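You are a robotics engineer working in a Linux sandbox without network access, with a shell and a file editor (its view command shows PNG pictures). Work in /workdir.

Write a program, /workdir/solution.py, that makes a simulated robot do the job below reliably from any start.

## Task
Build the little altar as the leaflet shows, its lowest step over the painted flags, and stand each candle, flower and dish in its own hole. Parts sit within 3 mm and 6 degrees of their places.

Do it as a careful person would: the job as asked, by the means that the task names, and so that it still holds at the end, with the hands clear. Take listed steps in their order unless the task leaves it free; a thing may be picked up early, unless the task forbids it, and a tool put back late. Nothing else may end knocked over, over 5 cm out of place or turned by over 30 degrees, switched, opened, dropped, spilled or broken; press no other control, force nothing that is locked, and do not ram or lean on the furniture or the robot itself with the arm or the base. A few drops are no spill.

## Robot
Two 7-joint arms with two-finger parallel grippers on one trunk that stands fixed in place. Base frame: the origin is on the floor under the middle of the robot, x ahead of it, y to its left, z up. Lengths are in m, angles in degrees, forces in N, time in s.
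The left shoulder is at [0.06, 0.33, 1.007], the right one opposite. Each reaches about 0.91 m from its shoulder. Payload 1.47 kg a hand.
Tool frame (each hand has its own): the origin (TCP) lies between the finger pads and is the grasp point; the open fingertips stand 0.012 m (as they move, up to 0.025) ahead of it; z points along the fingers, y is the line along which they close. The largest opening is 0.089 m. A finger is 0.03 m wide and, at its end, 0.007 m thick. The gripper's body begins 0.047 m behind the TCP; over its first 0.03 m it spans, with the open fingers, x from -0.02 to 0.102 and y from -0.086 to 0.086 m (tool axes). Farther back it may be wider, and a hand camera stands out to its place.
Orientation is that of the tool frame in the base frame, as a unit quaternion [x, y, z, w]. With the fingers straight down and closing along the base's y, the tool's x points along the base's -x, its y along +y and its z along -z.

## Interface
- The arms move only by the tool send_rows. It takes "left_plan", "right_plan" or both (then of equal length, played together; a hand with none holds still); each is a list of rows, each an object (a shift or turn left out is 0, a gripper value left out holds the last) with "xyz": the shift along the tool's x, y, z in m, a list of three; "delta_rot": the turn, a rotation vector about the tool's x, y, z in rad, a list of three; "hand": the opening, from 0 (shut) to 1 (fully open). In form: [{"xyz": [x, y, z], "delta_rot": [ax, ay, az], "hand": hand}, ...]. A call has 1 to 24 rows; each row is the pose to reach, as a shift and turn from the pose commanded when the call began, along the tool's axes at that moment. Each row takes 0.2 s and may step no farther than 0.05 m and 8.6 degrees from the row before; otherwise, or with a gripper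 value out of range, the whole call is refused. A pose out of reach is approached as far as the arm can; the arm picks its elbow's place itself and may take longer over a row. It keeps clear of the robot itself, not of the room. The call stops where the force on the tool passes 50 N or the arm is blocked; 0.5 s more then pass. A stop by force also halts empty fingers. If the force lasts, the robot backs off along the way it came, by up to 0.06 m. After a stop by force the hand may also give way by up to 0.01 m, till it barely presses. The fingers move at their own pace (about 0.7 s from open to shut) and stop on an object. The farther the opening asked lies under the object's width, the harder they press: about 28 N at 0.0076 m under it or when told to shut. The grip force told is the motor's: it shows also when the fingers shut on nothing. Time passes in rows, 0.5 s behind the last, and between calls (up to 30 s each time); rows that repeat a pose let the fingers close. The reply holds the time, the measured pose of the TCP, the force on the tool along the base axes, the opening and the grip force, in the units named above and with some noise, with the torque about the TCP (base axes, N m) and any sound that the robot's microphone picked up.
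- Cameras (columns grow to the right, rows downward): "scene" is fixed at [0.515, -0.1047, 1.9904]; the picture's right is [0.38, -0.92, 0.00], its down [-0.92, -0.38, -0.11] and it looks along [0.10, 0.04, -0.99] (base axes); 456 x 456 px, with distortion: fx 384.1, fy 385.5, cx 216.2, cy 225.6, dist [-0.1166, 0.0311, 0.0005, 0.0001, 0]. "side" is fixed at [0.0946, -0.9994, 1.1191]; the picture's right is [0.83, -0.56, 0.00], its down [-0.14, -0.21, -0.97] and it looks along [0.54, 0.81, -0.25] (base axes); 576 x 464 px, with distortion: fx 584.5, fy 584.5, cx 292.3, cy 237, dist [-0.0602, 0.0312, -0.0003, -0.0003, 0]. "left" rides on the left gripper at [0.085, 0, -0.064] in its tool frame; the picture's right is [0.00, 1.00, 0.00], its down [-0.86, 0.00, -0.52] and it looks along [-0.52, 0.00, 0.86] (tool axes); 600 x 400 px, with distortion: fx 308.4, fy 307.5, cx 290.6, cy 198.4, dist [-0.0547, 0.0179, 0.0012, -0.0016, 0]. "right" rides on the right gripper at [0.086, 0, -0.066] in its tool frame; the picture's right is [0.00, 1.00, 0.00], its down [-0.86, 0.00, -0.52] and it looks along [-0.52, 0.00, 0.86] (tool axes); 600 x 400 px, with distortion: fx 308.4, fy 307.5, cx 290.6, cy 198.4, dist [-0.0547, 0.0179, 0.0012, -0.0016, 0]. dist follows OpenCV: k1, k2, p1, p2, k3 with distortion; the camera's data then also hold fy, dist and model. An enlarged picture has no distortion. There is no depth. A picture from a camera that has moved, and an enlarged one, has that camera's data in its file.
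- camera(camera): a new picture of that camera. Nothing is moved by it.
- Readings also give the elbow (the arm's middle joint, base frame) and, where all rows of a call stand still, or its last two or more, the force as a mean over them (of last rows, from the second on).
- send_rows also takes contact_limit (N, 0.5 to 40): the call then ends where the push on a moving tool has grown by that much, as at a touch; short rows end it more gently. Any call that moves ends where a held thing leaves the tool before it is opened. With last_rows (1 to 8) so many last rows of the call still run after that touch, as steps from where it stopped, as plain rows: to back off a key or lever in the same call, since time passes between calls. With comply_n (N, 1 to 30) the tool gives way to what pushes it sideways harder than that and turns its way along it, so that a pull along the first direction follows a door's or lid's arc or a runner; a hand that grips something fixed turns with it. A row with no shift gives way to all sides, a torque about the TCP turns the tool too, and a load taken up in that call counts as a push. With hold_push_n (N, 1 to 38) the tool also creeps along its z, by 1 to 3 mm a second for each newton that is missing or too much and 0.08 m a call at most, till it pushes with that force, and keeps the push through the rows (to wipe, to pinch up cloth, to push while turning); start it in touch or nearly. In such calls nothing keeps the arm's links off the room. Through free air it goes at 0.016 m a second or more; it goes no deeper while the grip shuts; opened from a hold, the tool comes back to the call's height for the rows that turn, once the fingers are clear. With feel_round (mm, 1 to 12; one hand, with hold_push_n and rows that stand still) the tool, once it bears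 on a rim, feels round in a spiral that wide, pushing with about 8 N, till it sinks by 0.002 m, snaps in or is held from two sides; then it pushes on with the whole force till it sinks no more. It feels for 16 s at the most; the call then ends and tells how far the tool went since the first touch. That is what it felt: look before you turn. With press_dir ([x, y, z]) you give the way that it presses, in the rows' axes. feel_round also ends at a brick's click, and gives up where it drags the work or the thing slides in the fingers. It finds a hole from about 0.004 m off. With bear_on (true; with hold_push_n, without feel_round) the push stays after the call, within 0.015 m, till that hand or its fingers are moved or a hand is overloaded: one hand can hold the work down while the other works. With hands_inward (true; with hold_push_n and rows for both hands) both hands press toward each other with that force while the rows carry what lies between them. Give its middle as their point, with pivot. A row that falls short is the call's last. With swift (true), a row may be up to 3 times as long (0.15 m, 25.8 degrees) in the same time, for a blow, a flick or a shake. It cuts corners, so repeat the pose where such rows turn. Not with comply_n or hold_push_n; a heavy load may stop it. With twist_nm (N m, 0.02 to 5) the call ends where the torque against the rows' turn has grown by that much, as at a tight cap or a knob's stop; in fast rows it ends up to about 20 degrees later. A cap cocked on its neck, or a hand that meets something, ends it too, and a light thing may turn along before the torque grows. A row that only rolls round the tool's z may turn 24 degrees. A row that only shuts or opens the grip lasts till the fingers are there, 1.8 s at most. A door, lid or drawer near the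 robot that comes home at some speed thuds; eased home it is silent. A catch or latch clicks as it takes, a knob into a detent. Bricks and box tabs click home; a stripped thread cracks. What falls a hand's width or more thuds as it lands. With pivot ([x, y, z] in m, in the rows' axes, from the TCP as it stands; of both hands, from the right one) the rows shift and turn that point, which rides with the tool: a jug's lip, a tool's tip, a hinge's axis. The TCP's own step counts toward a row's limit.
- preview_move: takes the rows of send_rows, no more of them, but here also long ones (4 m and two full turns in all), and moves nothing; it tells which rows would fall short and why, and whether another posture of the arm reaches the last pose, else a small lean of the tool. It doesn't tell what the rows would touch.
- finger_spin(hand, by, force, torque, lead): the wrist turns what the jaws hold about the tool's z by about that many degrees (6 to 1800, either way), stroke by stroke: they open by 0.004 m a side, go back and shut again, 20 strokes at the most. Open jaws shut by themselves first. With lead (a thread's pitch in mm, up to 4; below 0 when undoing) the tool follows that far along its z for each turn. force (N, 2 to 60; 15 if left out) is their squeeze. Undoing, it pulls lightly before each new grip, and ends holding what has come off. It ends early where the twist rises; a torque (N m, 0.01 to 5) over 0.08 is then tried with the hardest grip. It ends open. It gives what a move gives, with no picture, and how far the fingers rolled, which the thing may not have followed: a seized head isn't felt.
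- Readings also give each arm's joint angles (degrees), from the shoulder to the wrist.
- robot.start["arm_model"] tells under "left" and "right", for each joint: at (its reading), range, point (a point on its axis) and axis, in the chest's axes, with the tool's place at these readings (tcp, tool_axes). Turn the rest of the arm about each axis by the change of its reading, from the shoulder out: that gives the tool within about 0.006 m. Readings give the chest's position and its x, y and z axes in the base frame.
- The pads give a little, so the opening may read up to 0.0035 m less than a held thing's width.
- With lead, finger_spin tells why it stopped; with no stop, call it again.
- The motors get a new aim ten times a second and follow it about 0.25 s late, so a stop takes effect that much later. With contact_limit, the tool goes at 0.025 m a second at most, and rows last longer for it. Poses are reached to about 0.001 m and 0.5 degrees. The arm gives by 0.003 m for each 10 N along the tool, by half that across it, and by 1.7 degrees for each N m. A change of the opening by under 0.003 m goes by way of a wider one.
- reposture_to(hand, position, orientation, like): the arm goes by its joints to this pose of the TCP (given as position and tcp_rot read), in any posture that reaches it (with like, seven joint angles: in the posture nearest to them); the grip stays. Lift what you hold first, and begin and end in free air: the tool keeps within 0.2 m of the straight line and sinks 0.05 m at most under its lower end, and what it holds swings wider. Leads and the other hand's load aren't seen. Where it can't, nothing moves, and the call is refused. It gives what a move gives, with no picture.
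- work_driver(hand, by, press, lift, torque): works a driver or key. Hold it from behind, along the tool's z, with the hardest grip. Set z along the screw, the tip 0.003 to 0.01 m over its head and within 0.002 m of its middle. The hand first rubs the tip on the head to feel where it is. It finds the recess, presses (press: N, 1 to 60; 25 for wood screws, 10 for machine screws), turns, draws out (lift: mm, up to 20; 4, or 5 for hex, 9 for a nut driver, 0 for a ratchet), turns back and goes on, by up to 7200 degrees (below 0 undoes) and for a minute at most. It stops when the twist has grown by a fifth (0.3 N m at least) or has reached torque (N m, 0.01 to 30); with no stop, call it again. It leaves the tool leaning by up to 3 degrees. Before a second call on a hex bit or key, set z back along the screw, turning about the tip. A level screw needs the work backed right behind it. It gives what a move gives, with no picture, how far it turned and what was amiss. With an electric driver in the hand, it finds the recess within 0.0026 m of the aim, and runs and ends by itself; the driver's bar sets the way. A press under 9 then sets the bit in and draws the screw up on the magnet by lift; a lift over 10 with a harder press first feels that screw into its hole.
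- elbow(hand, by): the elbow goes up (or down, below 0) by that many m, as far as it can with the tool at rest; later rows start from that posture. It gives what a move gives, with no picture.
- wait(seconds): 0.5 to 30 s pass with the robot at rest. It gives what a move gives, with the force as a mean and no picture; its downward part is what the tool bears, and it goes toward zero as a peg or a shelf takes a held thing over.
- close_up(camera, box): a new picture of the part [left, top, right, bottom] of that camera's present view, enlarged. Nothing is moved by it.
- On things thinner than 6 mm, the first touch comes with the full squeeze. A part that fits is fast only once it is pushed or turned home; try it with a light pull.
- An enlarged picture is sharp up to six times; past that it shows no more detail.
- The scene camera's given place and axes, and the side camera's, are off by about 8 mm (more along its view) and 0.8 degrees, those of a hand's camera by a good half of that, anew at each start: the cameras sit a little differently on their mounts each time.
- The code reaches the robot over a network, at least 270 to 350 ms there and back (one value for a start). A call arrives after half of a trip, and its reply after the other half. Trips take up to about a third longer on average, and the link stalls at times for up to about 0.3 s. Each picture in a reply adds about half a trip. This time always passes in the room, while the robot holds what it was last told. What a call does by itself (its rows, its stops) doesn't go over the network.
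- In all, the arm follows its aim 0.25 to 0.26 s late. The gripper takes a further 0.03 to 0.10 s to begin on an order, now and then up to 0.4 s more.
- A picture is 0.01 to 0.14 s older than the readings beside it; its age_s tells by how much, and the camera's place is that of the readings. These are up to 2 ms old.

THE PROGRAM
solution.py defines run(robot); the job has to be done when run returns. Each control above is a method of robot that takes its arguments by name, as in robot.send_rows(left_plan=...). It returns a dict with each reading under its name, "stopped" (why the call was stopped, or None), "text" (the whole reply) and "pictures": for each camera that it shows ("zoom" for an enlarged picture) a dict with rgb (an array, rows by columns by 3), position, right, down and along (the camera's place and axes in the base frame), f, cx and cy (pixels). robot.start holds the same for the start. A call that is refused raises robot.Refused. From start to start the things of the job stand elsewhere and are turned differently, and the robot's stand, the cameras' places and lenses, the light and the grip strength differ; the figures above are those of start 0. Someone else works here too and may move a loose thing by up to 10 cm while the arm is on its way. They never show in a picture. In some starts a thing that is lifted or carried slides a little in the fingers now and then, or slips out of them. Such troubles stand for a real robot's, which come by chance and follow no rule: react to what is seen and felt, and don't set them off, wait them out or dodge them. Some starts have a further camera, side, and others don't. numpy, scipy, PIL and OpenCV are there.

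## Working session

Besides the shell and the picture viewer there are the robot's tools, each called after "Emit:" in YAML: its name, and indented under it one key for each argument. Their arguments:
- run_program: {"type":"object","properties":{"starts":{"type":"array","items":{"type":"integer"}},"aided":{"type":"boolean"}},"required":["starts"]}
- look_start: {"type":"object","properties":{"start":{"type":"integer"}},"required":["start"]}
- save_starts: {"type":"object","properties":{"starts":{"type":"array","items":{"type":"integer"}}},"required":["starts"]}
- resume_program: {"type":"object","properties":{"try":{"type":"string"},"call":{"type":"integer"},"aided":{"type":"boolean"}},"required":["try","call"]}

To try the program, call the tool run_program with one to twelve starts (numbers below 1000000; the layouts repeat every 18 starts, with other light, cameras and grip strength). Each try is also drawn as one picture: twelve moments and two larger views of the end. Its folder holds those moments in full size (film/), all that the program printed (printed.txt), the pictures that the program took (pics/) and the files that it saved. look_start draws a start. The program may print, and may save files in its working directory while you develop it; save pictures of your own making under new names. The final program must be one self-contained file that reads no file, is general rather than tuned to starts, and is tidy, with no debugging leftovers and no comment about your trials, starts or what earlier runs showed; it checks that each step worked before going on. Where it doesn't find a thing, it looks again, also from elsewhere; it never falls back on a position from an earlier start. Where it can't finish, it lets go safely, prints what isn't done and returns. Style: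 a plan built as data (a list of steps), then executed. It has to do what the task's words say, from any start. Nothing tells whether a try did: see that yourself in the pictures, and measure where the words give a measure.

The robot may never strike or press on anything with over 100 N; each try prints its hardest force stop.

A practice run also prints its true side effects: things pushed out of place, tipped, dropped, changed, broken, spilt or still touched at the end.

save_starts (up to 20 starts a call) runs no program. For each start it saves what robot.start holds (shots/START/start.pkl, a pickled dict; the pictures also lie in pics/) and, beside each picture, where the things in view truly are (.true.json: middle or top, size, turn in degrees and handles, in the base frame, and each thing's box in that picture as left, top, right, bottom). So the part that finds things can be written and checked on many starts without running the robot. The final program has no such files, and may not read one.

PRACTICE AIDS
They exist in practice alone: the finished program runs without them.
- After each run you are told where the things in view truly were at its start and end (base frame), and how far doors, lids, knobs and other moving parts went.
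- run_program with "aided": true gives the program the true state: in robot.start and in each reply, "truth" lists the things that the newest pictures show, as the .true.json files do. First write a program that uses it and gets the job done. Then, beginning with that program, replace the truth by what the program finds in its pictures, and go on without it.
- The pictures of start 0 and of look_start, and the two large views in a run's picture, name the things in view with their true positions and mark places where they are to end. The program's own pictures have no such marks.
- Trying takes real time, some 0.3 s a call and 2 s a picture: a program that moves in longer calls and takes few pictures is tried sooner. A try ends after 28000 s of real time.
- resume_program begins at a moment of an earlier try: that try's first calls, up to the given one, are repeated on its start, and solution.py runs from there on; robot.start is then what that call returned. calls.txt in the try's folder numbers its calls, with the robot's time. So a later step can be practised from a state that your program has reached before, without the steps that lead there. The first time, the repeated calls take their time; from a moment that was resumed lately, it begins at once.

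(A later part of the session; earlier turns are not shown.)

Emit:
run_program:
  starts: [170,171,172,173,174,175,176,177,178,179,180,181]

```text
start 170: the program ran to its end; ended at 1348 s after 653 calls; force stops 0; side effects: none; picture: runs/029_start170/film.png
truly, at the start (base frame, m): altar base middle [0.742, -0.051, 0.751], turned -92.0 degrees; stepped side middle [0.845, -0.272, 0.8], turned -90.0 degrees; stepped side middle [0.845, -0.328, 0.8], turned -90.0 degrees; altar step middle [0.719, 0.174, 0.756], turned 2.0 degrees; altar step middle [0.758, 0.364, 0.756], turned -1.0 degrees; altar step middle [0.686, 0.281, 0.756], turned 1.0 degrees; wooden cross middle [0.695, -0.32, 0.799], turned -90.0 degrees; arch post middle [0.645, -0.27, 0.791], turned -90.0 degrees; potted marigold middle [0.695, -0.27, 0.772], turned -90.0 degrees; altar candle middle [0.645, -0.32, 0.773], turned -90.0 degrees; altar candle middle [0.595, -0.32, 0.773], turned -90.0 degrees; gourd bowl middle [0.576, 0.095, 0.753], turned -76.0 degrees; arch post middle [0.645, -0.37, 0.791], turned -90.0 degrees; potted marigold middle [0.695, -0.37, 0.772], turned -90.0 degrees; altar candle middle [0.595, -0.27, 0.773], turned -90.0 degrees; altar candle middle [0.595, -0.37, 0.773], turned -90.0 degrees
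truly, at the end (base frame, m): altar base middle [0.628, -0.051, 0.751], turned -91.0 degrees; stepped side middle [0.63, 0.049, 0.802], turned -91.0 degrees; stepped side middle [0.627, -0.151, 0.802], turned -91.0 degrees; altar step middle [0.569, -0.049, 0.796], turned -91.0 degrees; altar step middle [0.629, -0.05, 0.826], turned -91.0 degrees; altar step middle [0.688, -0.052, 0.856], turned -91.0 degrees; wooden cross middle [0.689, -0.052, 0.903], turned -91.0 degrees; arch post middle [0.686, -0.17, 0.895], turned -79.0 degrees; potted marigold middle [0.689, 0.008, 0.877], turned -32.0 degrees; altar candle middle [0.628, -0.122, 0.847], turned 9.0 degrees; altar candle middle [0.629, -0.026, 0.847], turned 13.0 degrees; gourd bowl middle [0.568, -0.117, 0.807], turned -111.0 degrees; arch post middle [0.691, 0.066, 0.895], turned -31.0 degrees; potted marigold middle [0.687, -0.112, 0.877], turned -66.0 degrees; altar candle middle [0.63, 0.022, 0.847], turned 0.0 degrees; altar candle middle [0.629, -0.074, 0.847], turned 14.0 degrees
Trouble in the step draw_base: the cream bowl isn't where it was
The altar is built.

start 171: the program ran to its end; ended at 1315 s after 635 calls; force stops 0; side effects: none; picture: runs/029_start171/film.png
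truly, at the start (base frame, m): altar base middle [0.79, -0.072, 0.751], turned -94.0 degrees; stepped side middle [0.845, -0.272, 0.8], turned -90.0 degrees; stepped side middle [0.845, -0.328, 0.8], turned -90.0 degrees; altar step middle [0.685, 0.164, 0.754], turned -2.0 degrees; altar step middle [0.737, 0.369, 0.756], turned 1.0 degrees; altar step middle [0.702, 0.254, 0.756], turned -4.0 degrees; wooden cross middle [0.695, -0.32, 0.799], turned -90.0 degrees; arch post middle [0.645, -0.27, 0.791], turned -90.0 degrees; potted marigold middle [0.695, -0.27, 0.772], turned -90.0 degrees; altar candle middle [0.645, -0.32, 0.773], turned -90.0 degrees; altar candle middle [0.595, -0.32, 0.773], turned -90.0 degrees; gourd bowl middle [0.601, 0.089, 0.753], turned -76.0 degrees; arch post middle [0.645, -0.37, 0.791], turned -90.0 degrees; potted marigold middle [0.695, -0.37, 0.772], turned -90.0 degrees; altar candle middle [0.595, -0.27, 0.773], turned -90.0 degrees; altar candle middle [0.595, -0.37, 0.773], turned -90.0 degrees
truly, at the end (base frame, m): altar base middle [0.627, -0.058, 0.751], turned -91.0 degrees; stepped side middle [0.628, 0.042, 0.802], turned -91.0 degrees; stepped side middle [0.625, -0.158, 0.802], turned -91.0 degrees; altar step middle [0.566, -0.057, 0.796], turned -91.0 degrees; altar step middle [0.626, -0.058, 0.826], turned -91.0 degrees; altar step middle [0.686, -0.06, 0.856], turned -91.0 degrees; wooden cross middle [0.686, -0.06, 0.903], turned -91.0 degrees; arch post middle [0.688, 0.058, 0.895], turned -87.0 degrees; potted marigold middle [0.685, -0.119, 0.877], turned -75.0 degrees; altar candle middle [0.625, -0.13, 0.847], turned 11.0 degrees; altar candle middle [0.627, -0.034, 0.847], turned -1.0 degrees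; gourd bowl middle [0.567, 0.011, 0.807], turned -103.0 degrees; arch post middle [0.684, -0.178, 0.895], turned -76.0 degrees; potted marigold middle [0.687, 0.001, 0.877], turned -32.0 degrees; altar candle middle [0.628, 0.014, 0.847], turned 8.0 degrees; altar candle middle [0.626, -0.082, 0.847], turned 13.0 degrees
The altar is built.

start 172: the program ran to its end; ended at 1309 s after 628 calls; force stops 0; side effects: none; picture: runs/029_start172/film.png
truly, at the start (base frame, m): altar base middle [0.785, -0.04, 0.751], turned -75.0 degrees; stepped side middle [0.845, -0.272, 0.8], turned -90.0 degrees; stepped side middle [0.845, -0.328, 0.8], turned -90.0 degrees; altar step middle [0.74, 0.173, 0.756], turned 0.0 degrees; altar step middle [0.745, 0.373, 0.756], turned 0.0 degrees; altar step middle [0.705, 0.267, 0.756], turned -2.0 degrees; wooden cross middle [0.695, -0.32, 0.799], turned -90.0 degrees; arch post middle [0.645, -0.27, 0.791], turned -90.0 degrees; potted marigold middle [0.695, -0.27, 0.772], turned -90.0 degrees; altar candle middle [0.645, -0.32, 0.773], turned -90.0 degrees; altar candle middle [0.595, -0.32, 0.773], turned -90.0 degrees; gourd bowl middle [0.568, 0.025, 0.753], turned -85.0 degrees; arch post middle [0.645, -0.37, 0.791], turned -90.0 degrees; potted marigold middle [0.695, -0.37, 0.772], turned -90.0 degrees; altar candle middle [0.595, -0.27, 0.773], turned -90.0 degrees; altar candle middle [0.595, -0.37, 0.773], turned -90.0 degrees
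truly, at the end (base frame, m): altar base middle [0.627, -0.06, 0.751], turned -90.0 degrees; stepped side middle [0.626, -0.16, 0.802], turned -90.0 degrees; stepped side middle [0.628, 0.04, 0.802], turned -90.0 degrees; altar step middle [0.567, -0.06, 0.796], turned -91.0 degrees; altar step middle [0.627, -0.06, 0.826], turned -91.0 degrees; altar step middle [0.687, -0.06, 0.856], turned -91.0 degrees; wooden cross middle [0.686, -0.061, 0.903], turned -91.0 degrees; arch post middle [0.688, 0.057, 0.895], turned -80.0 degrees; potted marigold middle [0.687, -0.001, 0.877], turned -62.0 degrees; altar candle middle [0.626, -0.132, 0.847], turned -2.0 degrees; altar candle middle [0.628, -0.036, 0.847], turned 11.0 degrees; gourd bowl middle [0.566, -0.128, 0.807], turned -118.0 degrees; arch post middle [0.685, -0.178, 0.895], turned -76.0 degrees; potted marigold middle [0.686, -0.12, 0.877], turned -47.0 degrees; altar candle middle [0.629, 0.012, 0.847], turned -2.0 degrees; altar candle middle [0.627, -0.084, 0.847], turned 12.0 degrees
The altar is built.

start 173: the program ran to its end; ended at 1334 s after 639 calls; force stops 0; side effects: none; picture: runs/029_start173/film.png
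truly, at the start (base frame, m): altar base middle [0.742, -0.088, 0.751], turned -91.0 degrees; stepped side middle [0.845, -0.272, 0.8], turned -90.0 degrees; stepped side middle [0.845, -0.328, 0.8], turned -90.0 degrees; altar step middle [0.735, 0.17, 0.756], turned -1.0 degrees; altar step middle [0.761, 0.374, 0.756], turned 3.0 degrees; altar step middle [0.687, 0.249, 0.756], turned 0.0 degrees; wooden cross middle [0.695, -0.32, 0.799], turned -90.0 degrees; arch post middle [0.645, -0.27, 0.791], turned -90.0 degrees; potted marigold middle [0.695, -0.27, 0.772], turned -90.0 degrees; altar candle middle [0.645, -0.32, 0.773], turned -90.0 degrees; altar candle middle [0.595, -0.32, 0.773], turned -90.0 degrees; gourd bowl middle [0.571, 0.011, 0.753], turned -106.0 degrees; arch post middle [0.645, -0.37, 0.791], turned -90.0 degrees; potted marigold middle [0.695, -0.37, 0.772], turned -90.0 degrees; altar candle middle [0.595, -0.27, 0.773], turned -90.0 degrees; altar candle middle [0.595, -0.37, 0.773], turned -90.0 degrees
truly, at the end (base frame, m): altar base middle [0.627, -0.061, 0.751], turned -91.0 degrees; stepped side middle [0.628, 0.039, 0.802], turned -91.0 degrees; stepped side middle [0.625, -0.161, 0.802], turned -91.0 degrees; altar step middle [0.567, -0.06, 0.796], turned -91.0 degrees; altar step middle [0.627, -0.061, 0.826], turned -91.0 degrees; altar step middle [0.687, -0.062, 0.856], turned -91.0 degrees; wooden cross middle [0.686, -0.061, 0.903], turned -91.0 degrees; arch post middle [0.689, 0.056, 0.895], turned -87.0 degrees; potted marigold middle [0.688, -0.002, 0.877], turned -61.0 degrees; altar candle middle [0.627, 0.011, 0.847], turned 28.0 degrees; altar candle middle [0.627, -0.037, 0.847], turned -1.0 degrees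; gourd bowl middle [0.568, 0.008, 0.807], turned -136.0 degrees; arch post middle [0.684, -0.179, 0.895], turned -78.0 degrees; potted marigold middle [0.686, -0.122, 0.877], turned -62.0 degrees; altar candle middle [0.626, -0.133, 0.847], turned 3.0 degrees; altar candle middle [0.626, -0.085, 0.847], turned 13.0 degrees
The altar is built.

start 174: the program ran to its end; ended at 1302 s after 625 calls; force stops 0; side effects: none; picture: runs/029_start174/film.png
truly, at the start (base frame, m): altar base middle [0.79, -0.064, 0.751], turned -95.0 degrees; stepped side middle [0.845, -0.272, 0.8], turned -90.0 degrees; stepped side middle [0.845, -0.328, 0.8], turned -90.0 degrees; altar step middle [0.741, 0.164, 0.756], turned 2.0 degrees; altar step middle [0.666, 0.378, 0.756], turned -6.0 degrees; altar step middle [0.698, 0.281, 0.756], turned 3.0 degrees; wooden cross middle [0.695, -0.32, 0.799], turned -90.0 degrees; arch post middle [0.645, -0.27, 0.791], turned -90.0 degrees; potted marigold middle [0.695, -0.27, 0.772], turned -90.0 degrees; altar candle middle [0.645, -0.32, 0.773], turned -90.0 degrees; altar candle middle [0.595, -0.32, 0.773], turned -90.0 degrees; gourd bowl middle [0.608, 0.044, 0.753], turned -84.0 degrees; arch post middle [0.645, -0.37, 0.791], turned -90.0 degrees; potted marigold middle [0.695, -0.37, 0.772], turned -90.0 degrees; altar candle middle [0.595, -0.27, 0.773], turned -90.0 degrees; altar candle middle [0.595, -0.37, 0.773], turned -90.0 degrees
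truly, at the end (base frame, m): altar base middle [0.628, -0.059, 0.751], turned -91.0 degrees; stepped side middle [0.629, 0.041, 0.802], turned -91.0 degrees; stepped side middle [0.626, -0.159, 0.802], turned -91.0 degrees; altar step middle [0.567, -0.058, 0.796], turned -91.0 degrees; altar step middle [0.627, -0.06, 0.826], turned -91.0 degrees; altar step middle [0.687, -0.06, 0.856], turned -91.0 degrees; wooden cross middle [0.687, -0.06, 0.903], turned -92.0 degrees; arch post middle [0.69, 0.057, 0.895], turned -90.0 degrees; potted marigold middle [0.688, 0.0, 0.877], turned -59.0 degrees; altar candle middle [0.626, -0.132, 0.847], turned 1.0 degrees; altar candle middle [0.628, -0.036, 0.847], turned -1.0 degrees; gourd bowl middle [0.567, -0.126, 0.807], turned -91.0 degrees; arch post middle [0.684, -0.178, 0.895], turned -77.0 degrees; potted marigold middle [0.686, -0.121, 0.877], turned -66.0 degrees; altar candle middle [0.628, 0.012, 0.847], turned 4.0 degrees; altar candle middle [0.627, -0.083, 0.847], turned 13.0 degrees
The altar is built.

start 175: the program ran to its end; ended at 1375 s after 641 calls; force stops 0; side effects: none; picture: runs/029_start175/film.png
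truly, at the start (base frame, m): altar base middle [0.759, -0.037, 0.751], turned -90.0 degrees; stepped side middle [0.845, -0.272, 0.8], turned -90.0 degrees; stepped side middle [0.845, -0.328, 0.8], turned -90.0 degrees; altar step middle [0.702, 0.164, 0.756], turned 4.0 degrees; altar step middle [0.737, 0.391, 0.754], turned 5.0 degrees; altar step middle [0.701, 0.266, 0.756], turned 0.0 degrees; wooden cross middle [0.695, -0.32, 0.799], turned -90.0 degrees; arch post middle [0.645, -0.27, 0.791], turned -90.0 degrees; potted marigold middle [0.695, -0.27, 0.772], turned -90.0 degrees; altar candle middle [0.645, -0.32, 0.773], turned -90.0 degrees; altar candle middle [0.595, -0.32, 0.773], turned -90.0 degrees; gourd bowl middle [0.61, 0.059, 0.753], turned -83.0 degrees; arch post middle [0.645, -0.37, 0.791], turned -90.0 degrees; potted marigold middle [0.695, -0.37, 0.772], turned -90.0 degrees; altar candle middle [0.595, -0.27, 0.773], turned -90.0 degrees; altar candle middle [0.595, -0.37, 0.773], turned -90.0 degrees
truly, at the end (base frame, m): altar base middle [0.627, -0.076, 0.751], turned -91.0 degrees; stepped side middle [0.628, 0.024, 0.802], turned -91.0 degrees; stepped side middle [0.625, -0.176, 0.802], turned -91.0 degrees; altar step middle [0.566, -0.076, 0.796], turned -91.0 degrees; altar step middle [0.626, -0.077, 0.826], turned -91.0 degrees; altar step middle [0.686, -0.077, 0.856], turned -91.0 degrees; wooden cross middle [0.686, -0.077, 0.903], turned -91.0 degrees; arch post middle [0.688, 0.042, 0.895], turned -77.0 degrees; potted marigold middle [0.688, -0.016, 0.877], turned -148.0 degrees; altar candle middle [0.627, -0.004, 0.847], turned -14.0 degrees; altar candle middle [0.627, -0.052, 0.847], turned 12.0 degrees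; gourd bowl middle [0.565, -0.143, 0.807], turned -104.0 degrees; arch post middle [0.685, -0.194, 0.895], turned -70.0 degrees; potted marigold middle [0.686, -0.136, 0.877], turned -65.0 degrees; altar candle middle [0.626, -0.149, 0.847], turned -4.0 degrees; altar candle middle [0.626, -0.101, 0.847], turned 13.0 degrees
Trouble in the step mount: the cream bowl isn't where it was
The altar is built.

start 176: the program ran to its end; ended at 1249 s after 621 calls; force stops 0; side effects: none; picture: runs/029_start176/film.png
truly, at the start (base frame, m): altar base middle [0.772, -0.058, 0.751], turned -77.0 degrees; stepped side middle [0.845, -0.272, 0.8], turned -90.0 degrees; stepped side middle [0.845, -0.328, 0.8], turned -90.0 degrees; altar step middle [0.719, 0.17, 0.756], turned 1.0 degrees; altar step middle [0.736, 0.343, 0.756], turned 0.0 degrees; altar step middle [0.72, 0.263, 0.756], turned 2.0 degrees; wooden cross middle [0.695, -0.32, 0.799], turned -90.0 degrees; arch post middle [0.645, -0.27, 0.791], turned -90.0 degrees; potted marigold middle [0.695, -0.27, 0.772], turned -90.0 degrees; altar candle middle [0.645, -0.32, 0.773], turned -90.0 degrees; altar candle middle [0.595, -0.32, 0.773], turned -90.0 degrees; gourd bowl middle [0.588, -0.004, 0.753], turned -91.0 degrees; arch post middle [0.645, -0.37, 0.791], turned -90.0 degrees; potted marigold middle [0.695, -0.37, 0.772], turned -90.0 degrees; altar candle middle [0.595, -0.27, 0.773], turned -90.0 degrees; altar candle middle [0.595, -0.37, 0.773], turned -90.0 degrees
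truly, at the end (base frame, m): altar base middle [0.627, -0.069, 0.751], turned -91.0 degrees; stepped side middle [0.629, 0.031, 0.802], turned -91.0 degrees; stepped side middle [0.626, -0.169, 0.802], turned -91.0 degrees; altar step middle [0.568, -0.069, 0.796], turned -91.0 degrees; altar step middle [0.627, -0.069, 0.826], turned -91.0 degrees; altar step middle [0.688, -0.07, 0.856], turned -91.0 degrees; wooden cross middle [0.688, -0.07, 0.903], turned -91.0 degrees; arch post middle [0.689, 0.048, 0.895], turned -134.0 degrees; potted marigold middle [0.688, -0.01, 0.877], turned -154.0 degrees; altar candle middle [0.628, 0.003, 0.847], turned -8.0 degrees; altar candle middle [0.627, -0.093, 0.847], turned 5.0 degrees; gourd bowl middle [0.568, -0.001, 0.807], turned -121.0 degrees; arch post middle [0.686, -0.188, 0.895], turned -87.0 degrees; potted marigold middle [0.686, -0.13, 0.877], turned -61.0 degrees; altar candle middle [0.627, -0.141, 0.847], turned -5.0 degrees; altar candle middle [0.628, -0.046, 0.847], turned 12.0 degrees
The altar is built.

start 177: the program ran to its end; ended at 1297 s after 616 calls; force stops 0; side effects: none; picture: runs/029_start177/film.png
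truly, at the start (base frame, m): altar base middle [0.789, -0.062, 0.751], turned -70.0 degrees; stepped side middle [0.845, -0.272, 0.8], turned -90.0 degrees; stepped side middle [0.845, -0.328, 0.8], turned -90.0 degrees; altar step middle [0.741, 0.161, 0.756], turned 1.0 degrees; altar step middle [0.74, 0.393, 0.754], turned -1.0 degrees; altar step middle [0.758, 0.268, 0.756], turned 0.0 degrees; wooden cross middle [0.695, -0.32, 0.799], turned -90.0 degrees; arch post middle [0.645, -0.27, 0.791], turned -90.0 degrees; potted marigold middle [0.695, -0.27, 0.772], turned -90.0 degrees; altar candle middle [0.645, -0.32, 0.773], turned -90.0 degrees; altar candle middle [0.595, -0.32, 0.773], turned -90.0 degrees; gourd bowl middle [0.585, 0.071, 0.753], turned -76.0 degrees; arch post middle [0.645, -0.37, 0.791], turned -90.0 degrees; potted marigold middle [0.695, -0.37, 0.772], turned -90.0 degrees; altar candle middle [0.595, -0.27, 0.773], turned -90.0 degrees; altar candle middle [0.595, -0.37, 0.773], turned -90.0 degrees
truly, at the end (base frame, m): altar base middle [0.627, -0.06, 0.751], turned -91.0 degrees; stepped side middle [0.626, -0.16, 0.802], turned -91.0 degrees; stepped side middle [0.628, 0.04, 0.802], turned -91.0 degrees; altar step middle [0.567, -0.059, 0.796], turned -90.0 degrees; altar step middle [0.627, -0.059, 0.826], turned -91.0 degrees; altar step middle [0.687, -0.06, 0.856], turned -91.0 degrees; wooden cross middle [0.687, -0.06, 0.903], turned -91.0 degrees; arch post middle [0.689, 0.058, 0.895], turned -83.0 degrees; potted marigold middle [0.688, 0.0, 0.877], turned -60.0 degrees; altar candle middle [0.626, -0.132, 0.847], turned 4.0 degrees; altar candle middle [0.627, -0.035, 0.847], turned 0.0 degrees; gourd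 bowl middle [0.567, -0.128, 0.807], turned -106.0 degrees; arch post middle [0.686, -0.178, 0.895], turned -70.0 degrees; potted marigold middle [0.686, -0.12, 0.877], turned -61.0 degrees; altar candle middle [0.628, 0.013, 0.847], turned 6.0 degrees; altar candle middle [0.627, -0.084, 0.847], turned 16.0 degrees
The altar is built.

start 178: the program ran to its end; ended at 1288 s after 613 calls; force stops 0; side effects: none; picture: runs/029_start178/film.png
truly, at the start (base frame, m): altar base middle [0.807, -0.025, 0.751], turned -93.0 degrees; stepped side middle [0.845, -0.272, 0.8], turned -90.0 degrees; stepped side middle [0.845, -0.328, 0.8], turned -90.0 degrees; altar step middle [0.722, 0.175, 0.756], turned 0.0 degrees; altar step middle [0.773, 0.373, 0.756], turned -1.0 degrees; altar step middle [0.737, 0.285, 0.756], turned -2.0 degrees; wooden cross middle [0.695, -0.32, 0.799], turned -90.0 degrees; arch post middle [0.645, -0.27, 0.791], turned -90.0 degrees; potted marigold middle [0.695, -0.27, 0.772], turned -90.0 degrees; altar candle middle [0.645, -0.32, 0.773], turned -90.0 degrees; altar candle middle [0.595, -0.32, 0.773], turned -90.0 degrees; gourd bowl middle [0.598, 0.091, 0.753], turned -119.0 degrees; arch post middle [0.645, -0.37, 0.791], turned -90.0 degrees; potted marigold middle [0.695, -0.37, 0.772], turned -90.0 degrees; altar candle middle [0.595, -0.27, 0.773], turned -90.0 degrees; altar candle middle [0.595, -0.37, 0.773], turned -90.0 degrees
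truly, at the end (base frame, m): altar base middle [0.627, -0.059, 0.751], turned -91.0 degrees; stepped side middle [0.626, -0.159, 0.802], turned -91.0 degrees; stepped side middle [0.629, 0.041, 0.802], turned -91.0 degrees; altar step middle [0.568, -0.058, 0.796], turned -91.0 degrees; altar step middle [0.628, -0.059, 0.826], turned -91.0 degrees; altar step middle [0.688, -0.06, 0.856], turned -91.0 degrees; wooden cross middle [0.688, -0.059, 0.903], turned -91.0 degrees; arch post middle [0.689, 0.058, 0.895], turned -81.0 degrees; potted marigold middle [0.688, 0.001, 0.877], turned -57.0 degrees; altar candle middle [0.627, -0.131, 0.847], turned 7.0 degrees; altar candle middle [0.628, -0.035, 0.847], turned 11.0 degrees; gourd bowl middle [0.569, 0.01, 0.807], turned -154.0 degrees; arch post middle [0.686, -0.177, 0.895], turned -73.0 degrees; potted marigold middle [0.686, -0.12, 0.877], turned -65.0 degrees; altar candle middle [0.629, 0.013, 0.847], turned -10.0 degrees; altar candle middle [0.628, -0.083, 0.847], turned 14.0 degrees
The altar is built.

start 179: the program ran to its end; ended at 1301 s after 623 calls; force stops 0; side effects: none; picture: runs/029_start179/film.png
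truly, at the start (base frame, m): altar base middle [0.791, -0.053, 0.751], turned -115.0 degrees; stepped side middle [0.845, -0.272, 0.8], turned -90.0 degrees; stepped side middle [0.845, -0.328, 0.8], turned -90.0 degrees; altar step middle [0.701, 0.171, 0.756], turned 2.0 degrees; altar step middle [0.722, 0.371, 0.756], turned -1.0 degrees; altar step middle [0.701, 0.258, 0.756], turned 1.0 degrees; wooden cross middle [0.695, -0.32, 0.799], turned -90.0 degrees; arch post middle [0.645, -0.27, 0.791], turned -90.0 degrees; potted marigold middle [0.695, -0.27, 0.772], turned -90.0 degrees; altar candle middle [0.645, -0.32, 0.773], turned -90.0 degrees; altar candle middle [0.595, -0.32, 0.773], turned -90.0 degrees; gourd bowl middle [0.59, 0.083, 0.753], turned -86.0 degrees; arch post middle [0.645, -0.37, 0.791], turned -90.0 degrees; potted marigold middle [0.695, -0.37, 0.772], turned -90.0 degrees; altar candle middle [0.595, -0.27, 0.773], turned -90.0 degrees; altar candle middle [0.595, -0.37, 0.773], turned -90.0 degrees
truly, at the end (base frame, m): altar base middle [0.63, -0.06, 0.751], turned -91.0 degrees; stepped side middle [0.628, -0.16, 0.802], turned -91.0 degrees; stepped side middle [0.631, 0.04, 0.802], turned -91.0 degrees; altar step middle [0.569, -0.059, 0.796], turned -91.0 degrees; altar step middle [0.629, -0.06, 0.826], turned -91.0 degrees; altar step middle [0.689, -0.061, 0.856], turned -91.0 degrees; wooden cross middle [0.689, -0.061, 0.903], turned -91.0 degrees; arch post middle [0.688, -0.178, 0.895], turned -83.0 degrees; potted marigold middle [0.69, -0.001, 0.877], turned -61.0 degrees; altar candle middle [0.628, -0.133, 0.847], turned 6.0 degrees; altar candle middle [0.63, -0.036, 0.847], turned 1.0 degrees;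 gourd bowl middle [0.568, -0.127, 0.807], turned -88.0 degrees; arch post middle [0.691, 0.058, 0.895], turned -34.0 degrees; potted marigold middle [0.688, -0.121, 0.877], turned -63.0 degrees; altar candle middle [0.63, 0.012, 0.847], turned -5.0 degrees; altar candle middle [0.628, -0.084, 0.847], turned 12.0 degrees
The altar is built.

start 180: the program ran to its end; ended at 1261 s after 620 calls; force stops 0; side effects: none; picture: runs/029_start180/film.png
truly, at the start (base frame, m): altar base middle [0.764, -0.029, 0.751], turned -91.0 degrees; stepped side middle [0.845, -0.272, 0.8], turned -90.0 degrees; stepped side middle [0.845, -0.328, 0.8], turned -90.0 degrees; altar step middle [0.723, 0.167, 0.756], turned 0.0 degrees; altar step middle [0.741, 0.369, 0.756], turned 5.0 degrees; altar step middle [0.776, 0.261, 0.756], turned 2.0 degrees; wooden cross middle [0.695, -0.32, 0.799], turned -90.0 degrees; arch post middle [0.645, -0.27, 0.791], turned -90.0 degrees; potted marigold middle [0.695, -0.27, 0.772], turned -90.0 degrees; altar candle middle [0.645, -0.32, 0.773], turned -90.0 degrees; altar candle middle [0.595, -0.32, 0.773], turned -90.0 degrees; gourd bowl middle [0.592, 0.076, 0.753], turned -71.0 degrees; arch post middle [0.645, -0.37, 0.791], turned -90.0 degrees; potted marigold middle [0.695, -0.37, 0.772], turned -90.0 degrees; altar candle middle [0.595, -0.27, 0.773], turned -90.0 degrees; altar candle middle [0.595, -0.37, 0.773], turned -90.0 degrees
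truly, at the end (base frame, m): altar base middle [0.629, -0.059, 0.751], turned -91.0 degrees; stepped side middle [0.631, 0.041, 0.802], turned -91.0 degrees; stepped side middle [0.627, -0.159, 0.802], turned -91.0 degrees; altar step middle [0.57, -0.059, 0.796], turned -91.0 degrees; altar step middle [0.629, -0.059, 0.826], turned -91.0 degrees; altar step middle [0.69, -0.061, 0.856], turned -91.0 degrees; wooden cross middle [0.69, -0.061, 0.903], turned -91.0 degrees; arch post middle [0.692, 0.057, 0.895], turned -88.0 degrees; potted marigold middle [0.691, -0.001, 0.877], turned -48.0 degrees; altar candle middle [0.628, -0.131, 0.847], turned 6.0 degrees; altar candle middle [0.63, -0.035, 0.847], turned 13.0 degrees; gourd bowl middle [0.572, 0.009, 0.807], turned -103.0 degrees; arch post middle [0.688, -0.179, 0.895], turned -70.0 degrees; potted marigold middle [0.689, -0.12, 0.877], turned -65.0 degrees; altar candle middle [0.631, 0.013, 0.847], turned -6.0 degrees; altar candle middle [0.629, -0.083, 0.847], turned 11.0 degrees
The altar is built.

start 181: the program ran to its end; ended at 1435 s after 687 calls; force stops 0; side effects: none; picture: runs/029_start181/film.png
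truly, at the start (base frame, m): altar base middle [0.795, -0.028, 0.751], turned -90.0 degrees; stepped side middle [0.845, -0.272, 0.8], turned -90.0 degrees; stepped side middle [0.845, -0.328, 0.8], turned -90.0 degrees; altar step middle [0.74, 0.163, 0.756], turned 1.0 degrees; altar step middle [0.74, 0.347, 0.756], turned 0.0 degrees; altar step middle [0.72, 0.257, 0.756], turned 5.0 degrees; wooden cross middle [0.695, -0.32, 0.799], turned -90.0 degrees; arch post middle [0.645, -0.27, 0.791], turned -90.0 degrees; potted marigold middle [0.695, -0.27, 0.772], turned -90.0 degrees; altar candle middle [0.645, -0.32, 0.773], turned -90.0 degrees; altar candle middle [0.595, -0.32, 0.773], turned -90.0 degrees; gourd bowl middle [0.597, 0.074, 0.753], turned -109.0 degrees; arch post middle [0.645, -0.37, 0.791], turned -90.0 degrees; potted marigold middle [0.695, -0.37, 0.772], turned -90.0 degrees; altar candle middle [0.595, -0.27, 0.773], turned -90.0 degrees; altar candle middle [0.595, -0.37, 0.773], turned -90.0 degrees
truly, at the end (base frame, m): altar base middle [0.629, -0.06, 0.751], turned -91.0 degrees; stepped side middle [0.627, -0.16, 0.802], turned -91.0 degrees; stepped side middle [0.63, 0.04, 0.802], turned -91.0 degrees; altar step middle [0.569, -0.059, 0.796], turned -91.0 degrees; altar step middle [0.629, -0.06, 0.826], turned -91.0 degrees; altar step middle [0.689, -0.061, 0.856], turned -91.0 degrees; wooden cross middle [0.689, -0.06, 0.903], turned -91.0 degrees; arch post middle [0.687, -0.179, 0.895], turned -87.0 degrees; potted marigold middle [0.688, -0.12, 0.877], turned -75.0 degrees; altar candle middle [0.628, -0.132, 0.847], turned 6.0 degrees; altar candle middle [0.629, -0.035, 0.847], turned 11.0 degrees; gourd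 bowl middle [0.57, 0.009, 0.807], turned -152.0 degrees; arch post middle [0.69, 0.058, 0.895], turned -34.0 degrees; potted marigold middle [0.69, -0.001, 0.877], turned -14.0 degrees; altar candle middle [0.63, 0.013, 0.847], turned -7.0 degrees; altar candle middle [0.629, -0.084, 0.847], turned 13.0 degrees
The altar is built.
```

```bash
cd /workdir && cat /tmp/fin.py; cat /tmp/m.py; ls runs/029_start170 runs/029_start170/film
```

```text
import cv2,glob,os,sys,numpy as np
D=sorted(glob.glob(f'/workdir/runs/{sys.argv[1]}_start*'),key=lambda d:int(d.split('start')[1]))
k=int(sys.argv[2]); I=[]
for d in D:
    f=sorted(glob.glob(d+'/pics/*_zoom.png'),key=lambda f:int(os.path.basename(f).split('_')[0]))[k]
    im=cv2.resize(cv2.imread(f),(480,320),interpolation=cv2.INTER_AREA); im=(255*(im/255)**.75).astype(np.uint8)
    cv2.putText(im,d.split('start')[1],(5,22),0,.8,(0,255,255),2); I.append(im)
while len(I)%3: I.append(I[0]*0)
cv2.imwrite('/workdir/v/a.png',np.vstack([np.hstack(I[i:i+3]) for i in range(0,len(I),3)]))
import numpy as np
# base | side side step step step cross post marigold candle candle bowl post marigold candle candle  (x y in mm, from the run's report)
D={134:"628 -49 631 51 627 -149 569 -49 629 -49 689 -50 689 -50 691 68 688 -110 628 -121 630 -25 570 19 687 -168 690 10 630 23 629 -73",
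135:"628 -60 630 40 626 -160 569 -59 628 -61 688 -62 688 -62 691 56 689 -2 627 -133 628 -36 571 8 685 -180 687 -122 630 11 628 -84",
136:"625 -59 624 -159 626 41 564 -59 624 -59 685 -59 684 -59 686 58 684 -120 624 -131 624 -34 565 9 683 -178 685 1 625 14 624 -82",
137:"628 -60 630 40 626 -160 568 -59 628 -60 688 -61 688 -61 691 57 689 -1 627 -132 628 -36 569 9 686 -179 687 -121 629 13 628 -83",
138:"627 -59 629 41 626 -159 568 -59 628 -59 688 -60 688 -60 690 57 689 0 628 -131 629 -35 569 9 687 -178 687 -120 629 13 628 -83",
139:"627 -61 628 39 627 -161 568 -60 627 -60 687 -61 687 -62 688 56 687 -2 627 -133 627 -36 568 8 687 -179 687 -121 628 12 628 -85",
140:"624 -61 626 39 624 -161 565 -60 624 -60 685 -61 684 -61 685 57 684 -121 624 -132 624 -37 564 -127 684 -179 684 -1 625 12 624 -84",
141:"631 -61 629 -161 632 39 571 -61 630 -61 691 -62 690 -62 692 55 691 -2 629 -133 631 -37 570 -129 689 -180 690 -122 632 11 630 -85",
142:"628 -60 626 -160 630 40 568 -59 628 -60 688 -61 688 -61 690 57 689 -1 627 -132 629 -36 569 10 686 -179 687 -121 629 13 628 -83",
143:"629 -70 627 -170 631 30 569 -69 629 -69 689 -71 688 -70 690 48 690 -11 627 -142 630 -45 570 -1 687 -189 687 -130 631 3 629 -93",
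144:"631 -59 633 41 629 -159 571 -59 632 -59 691 -60 691 -60 694 58 690 -120 630 -131 632 -35 571 -126 689 -178 693 0 633 13 631 -83",
145:"626 -70 625 -170 628 30 567 -69 627 -70 687 -71 687 -70 688 47 686 -131 628 2 627 -46 568 -1 685 -188 688 -11 625 -142 627 -94"}
S=np.array([(0,100),(0,-100),(-60,0),(0,0),(60,0),(60,60),(60,-60),(60,118),(60,-118),(0,24),(0,-24),(0,72),(0,-72),(-60,68),(-60,-68)])
for k,v in D.items():
    p=np.array(v.split(),float).reshape(-1,2); d=p[1]-p[2]; d*=np.sign(d[1]); a=np.arctan2(-d[0],d[1])
    q=(p[1:]-p[0])@np.array([[np.cos(a),-np.sin(a)],[np.sin(a),np.cos(a)]])
    print(k,'worst %.1f mm'%np.linalg.norm(q[:,None]-S,axis=2).min(1).max())
runs/029_start170:
calls.txt
film
film.png
pics
printed.txt
solution.py

runs/029_start170/film:
00_0s.png
01_36s.png
02_73s.png
03_148s.png
04_221s.png
05_313s.png
06_481s.png
07_662s.png
08_865s.png
09_1018s.png
10_1198s.png
11_1348s.png
```

```bash
cd /workdir && python3 /tmp/fin.py 029 -1 && cat > /tmp/m2.py <<'EOF'
import numpy as np
D={170:"628 -51 630 49 627 -151 569 -49 629 -50 688 -52 689 -52 686 -170 689 8 628 -122 629 -26 568 -117 691 66 687 -112 630 22 629 -74",
171:"627 -58 628 42 625 -158 566 -57 626 -58 686 -60 686 -60 688 58 685 -119 625 -130 627 -34 567 11 684 -178 687 1 628 14 626 -82",
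172:"627 -60 626 -160 628 40 567 -60 627 -60 687 -60 686 -61 688 57 687 -1 626 -132 628 -36 566 -128 685 -178 686 -120 629 12 627 -84",
173:"627 -61 628 39 625 -161 567 -60 627 -61 687 -62 686 -61 689 56 688 -2 627 11 627 -37 568 8 684 -179 686 -122 626 -133 626 -85",
174:"628 -59 629 41 626 -159 567 -58 627 -60 687 -60 687 -60 690 57 688 0 626 -132 628 -36 567 -126 684 -178 686 -121 628 12 627 -83",
175:"627 -76 628 24 625 -176 566 -76 626 -77 686 -77 686 -77 688 42 688 -16 627 -4 627 -52 565 -143 685 -194 686 -136 626 -149 626 -101",
176:"627 -69 629 31 626 -169 568 -69 627 -69 688 -70 688 -70 689 48 688 -10 628 3 627 -93 568 -1 686 -188 686 -130 627 -141 628 -46",
177:"627 -60 626 -160 628 40 567 -59 627 -59 687 -60 687 -60 689 58 688 0 626 -132 627 -35 567 -128 686 -178 686 -120 628 13 627 -84",
178:"627 -59 626 -159 629 41 568 -58 628 -59 688 -60 688 -59 689 58 688 1 627 -131 628 -35 569 10 686 -177 686 -120 629 13 628 -83",
179:"630 -60 628 -160 631 40 569 -59 629 -60 689 -61 689 -61 688 -178 690 -1 628 -133 630 -36 568 -127 691 58 688 -121 630 12 628 -84",
180:"629 -59 631 41 627 -159 570 -59 629 -59 690 -61 690 -61 692 57 691 -1 628 -131 630 -35 572 9 688 -179 689 -120 631 13 629 -83",
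181:"629 -60 627 -160 630 40 569 -59 629 -60 689 -61 689 -60 687 -179 688 -120 628 -132 629 -35 570 9 690 58 690 -1 630 13 629 -84"}
S=np.array([(0,100),(0,-100),(-60,0),(0,0),(60,0),(60,60),(60,-60),(60,118),(60,-118),(0,24),(0,-24),(0,72),(0,-72),(-60,68),(-60,-68)])
for k,v in D.items():
    p=np.array(v.split(),float).reshape(-1,2); d=p[1]-p[2]; d*=np.sign(d[1]); a=np.arctan2(-d[0],d[1])
    q=(p[1:]-p[0])@np.array([[np.cos(a),-np.sin(a)],[np.sin(a),np.cos(a)]])
    print(k,'worst %.1f mm'%np.linalg.norm(q[:,None]-S,axis=2).min(1).max())
EOF
python3 /tmp/m2.py
```

```text
170 worst 1.7 mm
171 worst 1.7 mm
172 worst 1.3 mm
173 worst 1.5 mm
174 worst 2.2 mm
175 worst 1.4 mm
176 worst 1.3 mm
177 worst 1.0 mm
178 worst 1.4 mm
179 worst 1.6 mm
180 worst 2.0 mm
181 worst 1.2 mm
```

View /workdir/v/a.png

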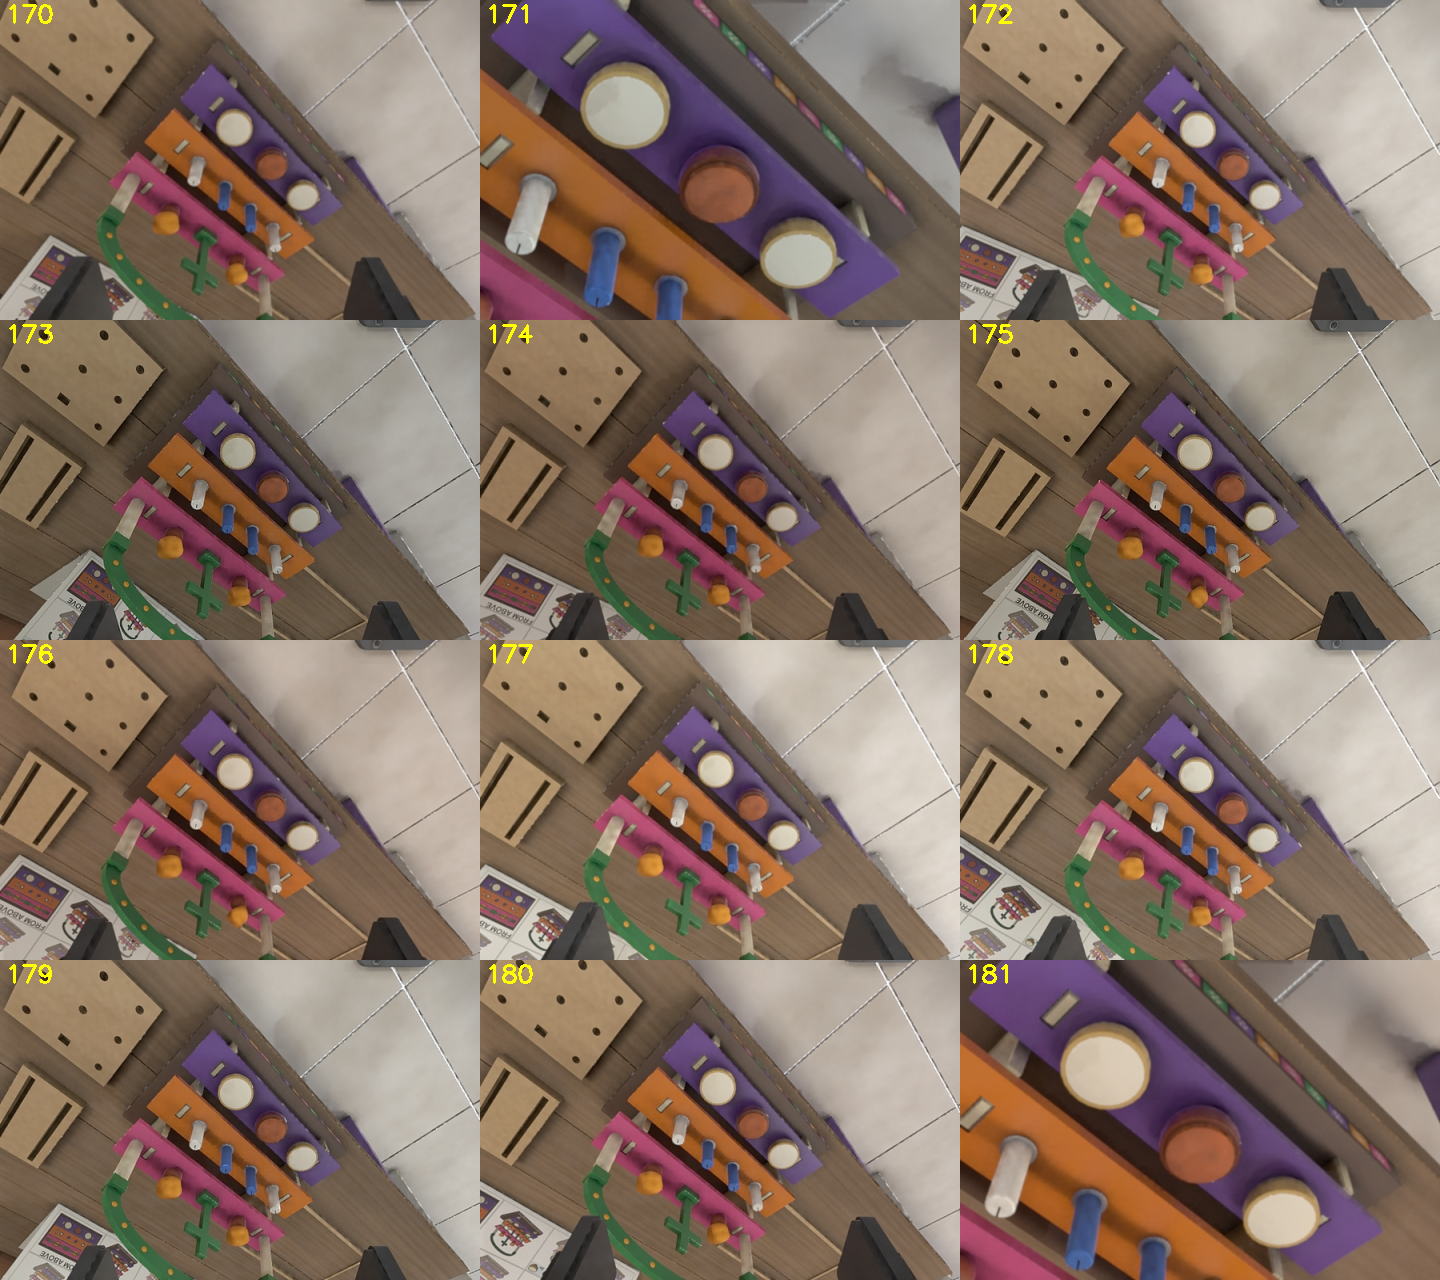

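```bash
cd /workdir && cp solution.py final_029.py && python3 - <<'EOF'
import cv2,glob,os,numpy as np
I=[]
for s in (171,181):
    F=sorted(glob.glob(f'runs/029_start{s}/pics/*_zoom.png'),key=lambda f:int(os.path.basename(f).split('_')[0]))
    print(s,[os.path.basename(f) for f in F[-5:]])
    row=[cv2.resize(cv2.imread(f),(480,320),interpolation=cv2.INTER_AREA) for f in F[-4:-1]]
    I.append(np.hstack(row))
im=np.vstack(I); cv2.imwrite('v/a.png',(255*(im/255)**.75).astype(np.uint8))
EOF
cat runs/029_start181/printed.txt; grep -c . runs/029_start181/calls.txt; grep -n -i "thud\|left the\|leaves" runs/029_start1*/calls.txt | head
```

```text
171 ['674_zoom.png', '678_zoom.png', '683_zoom.png', '686_zoom.png', '690_zoom.png']
181 ['726_zoom.png', '730_zoom.png', '736_zoom.png', '741_zoom.png', '745_zoom.png']
The altar is built.
687
```

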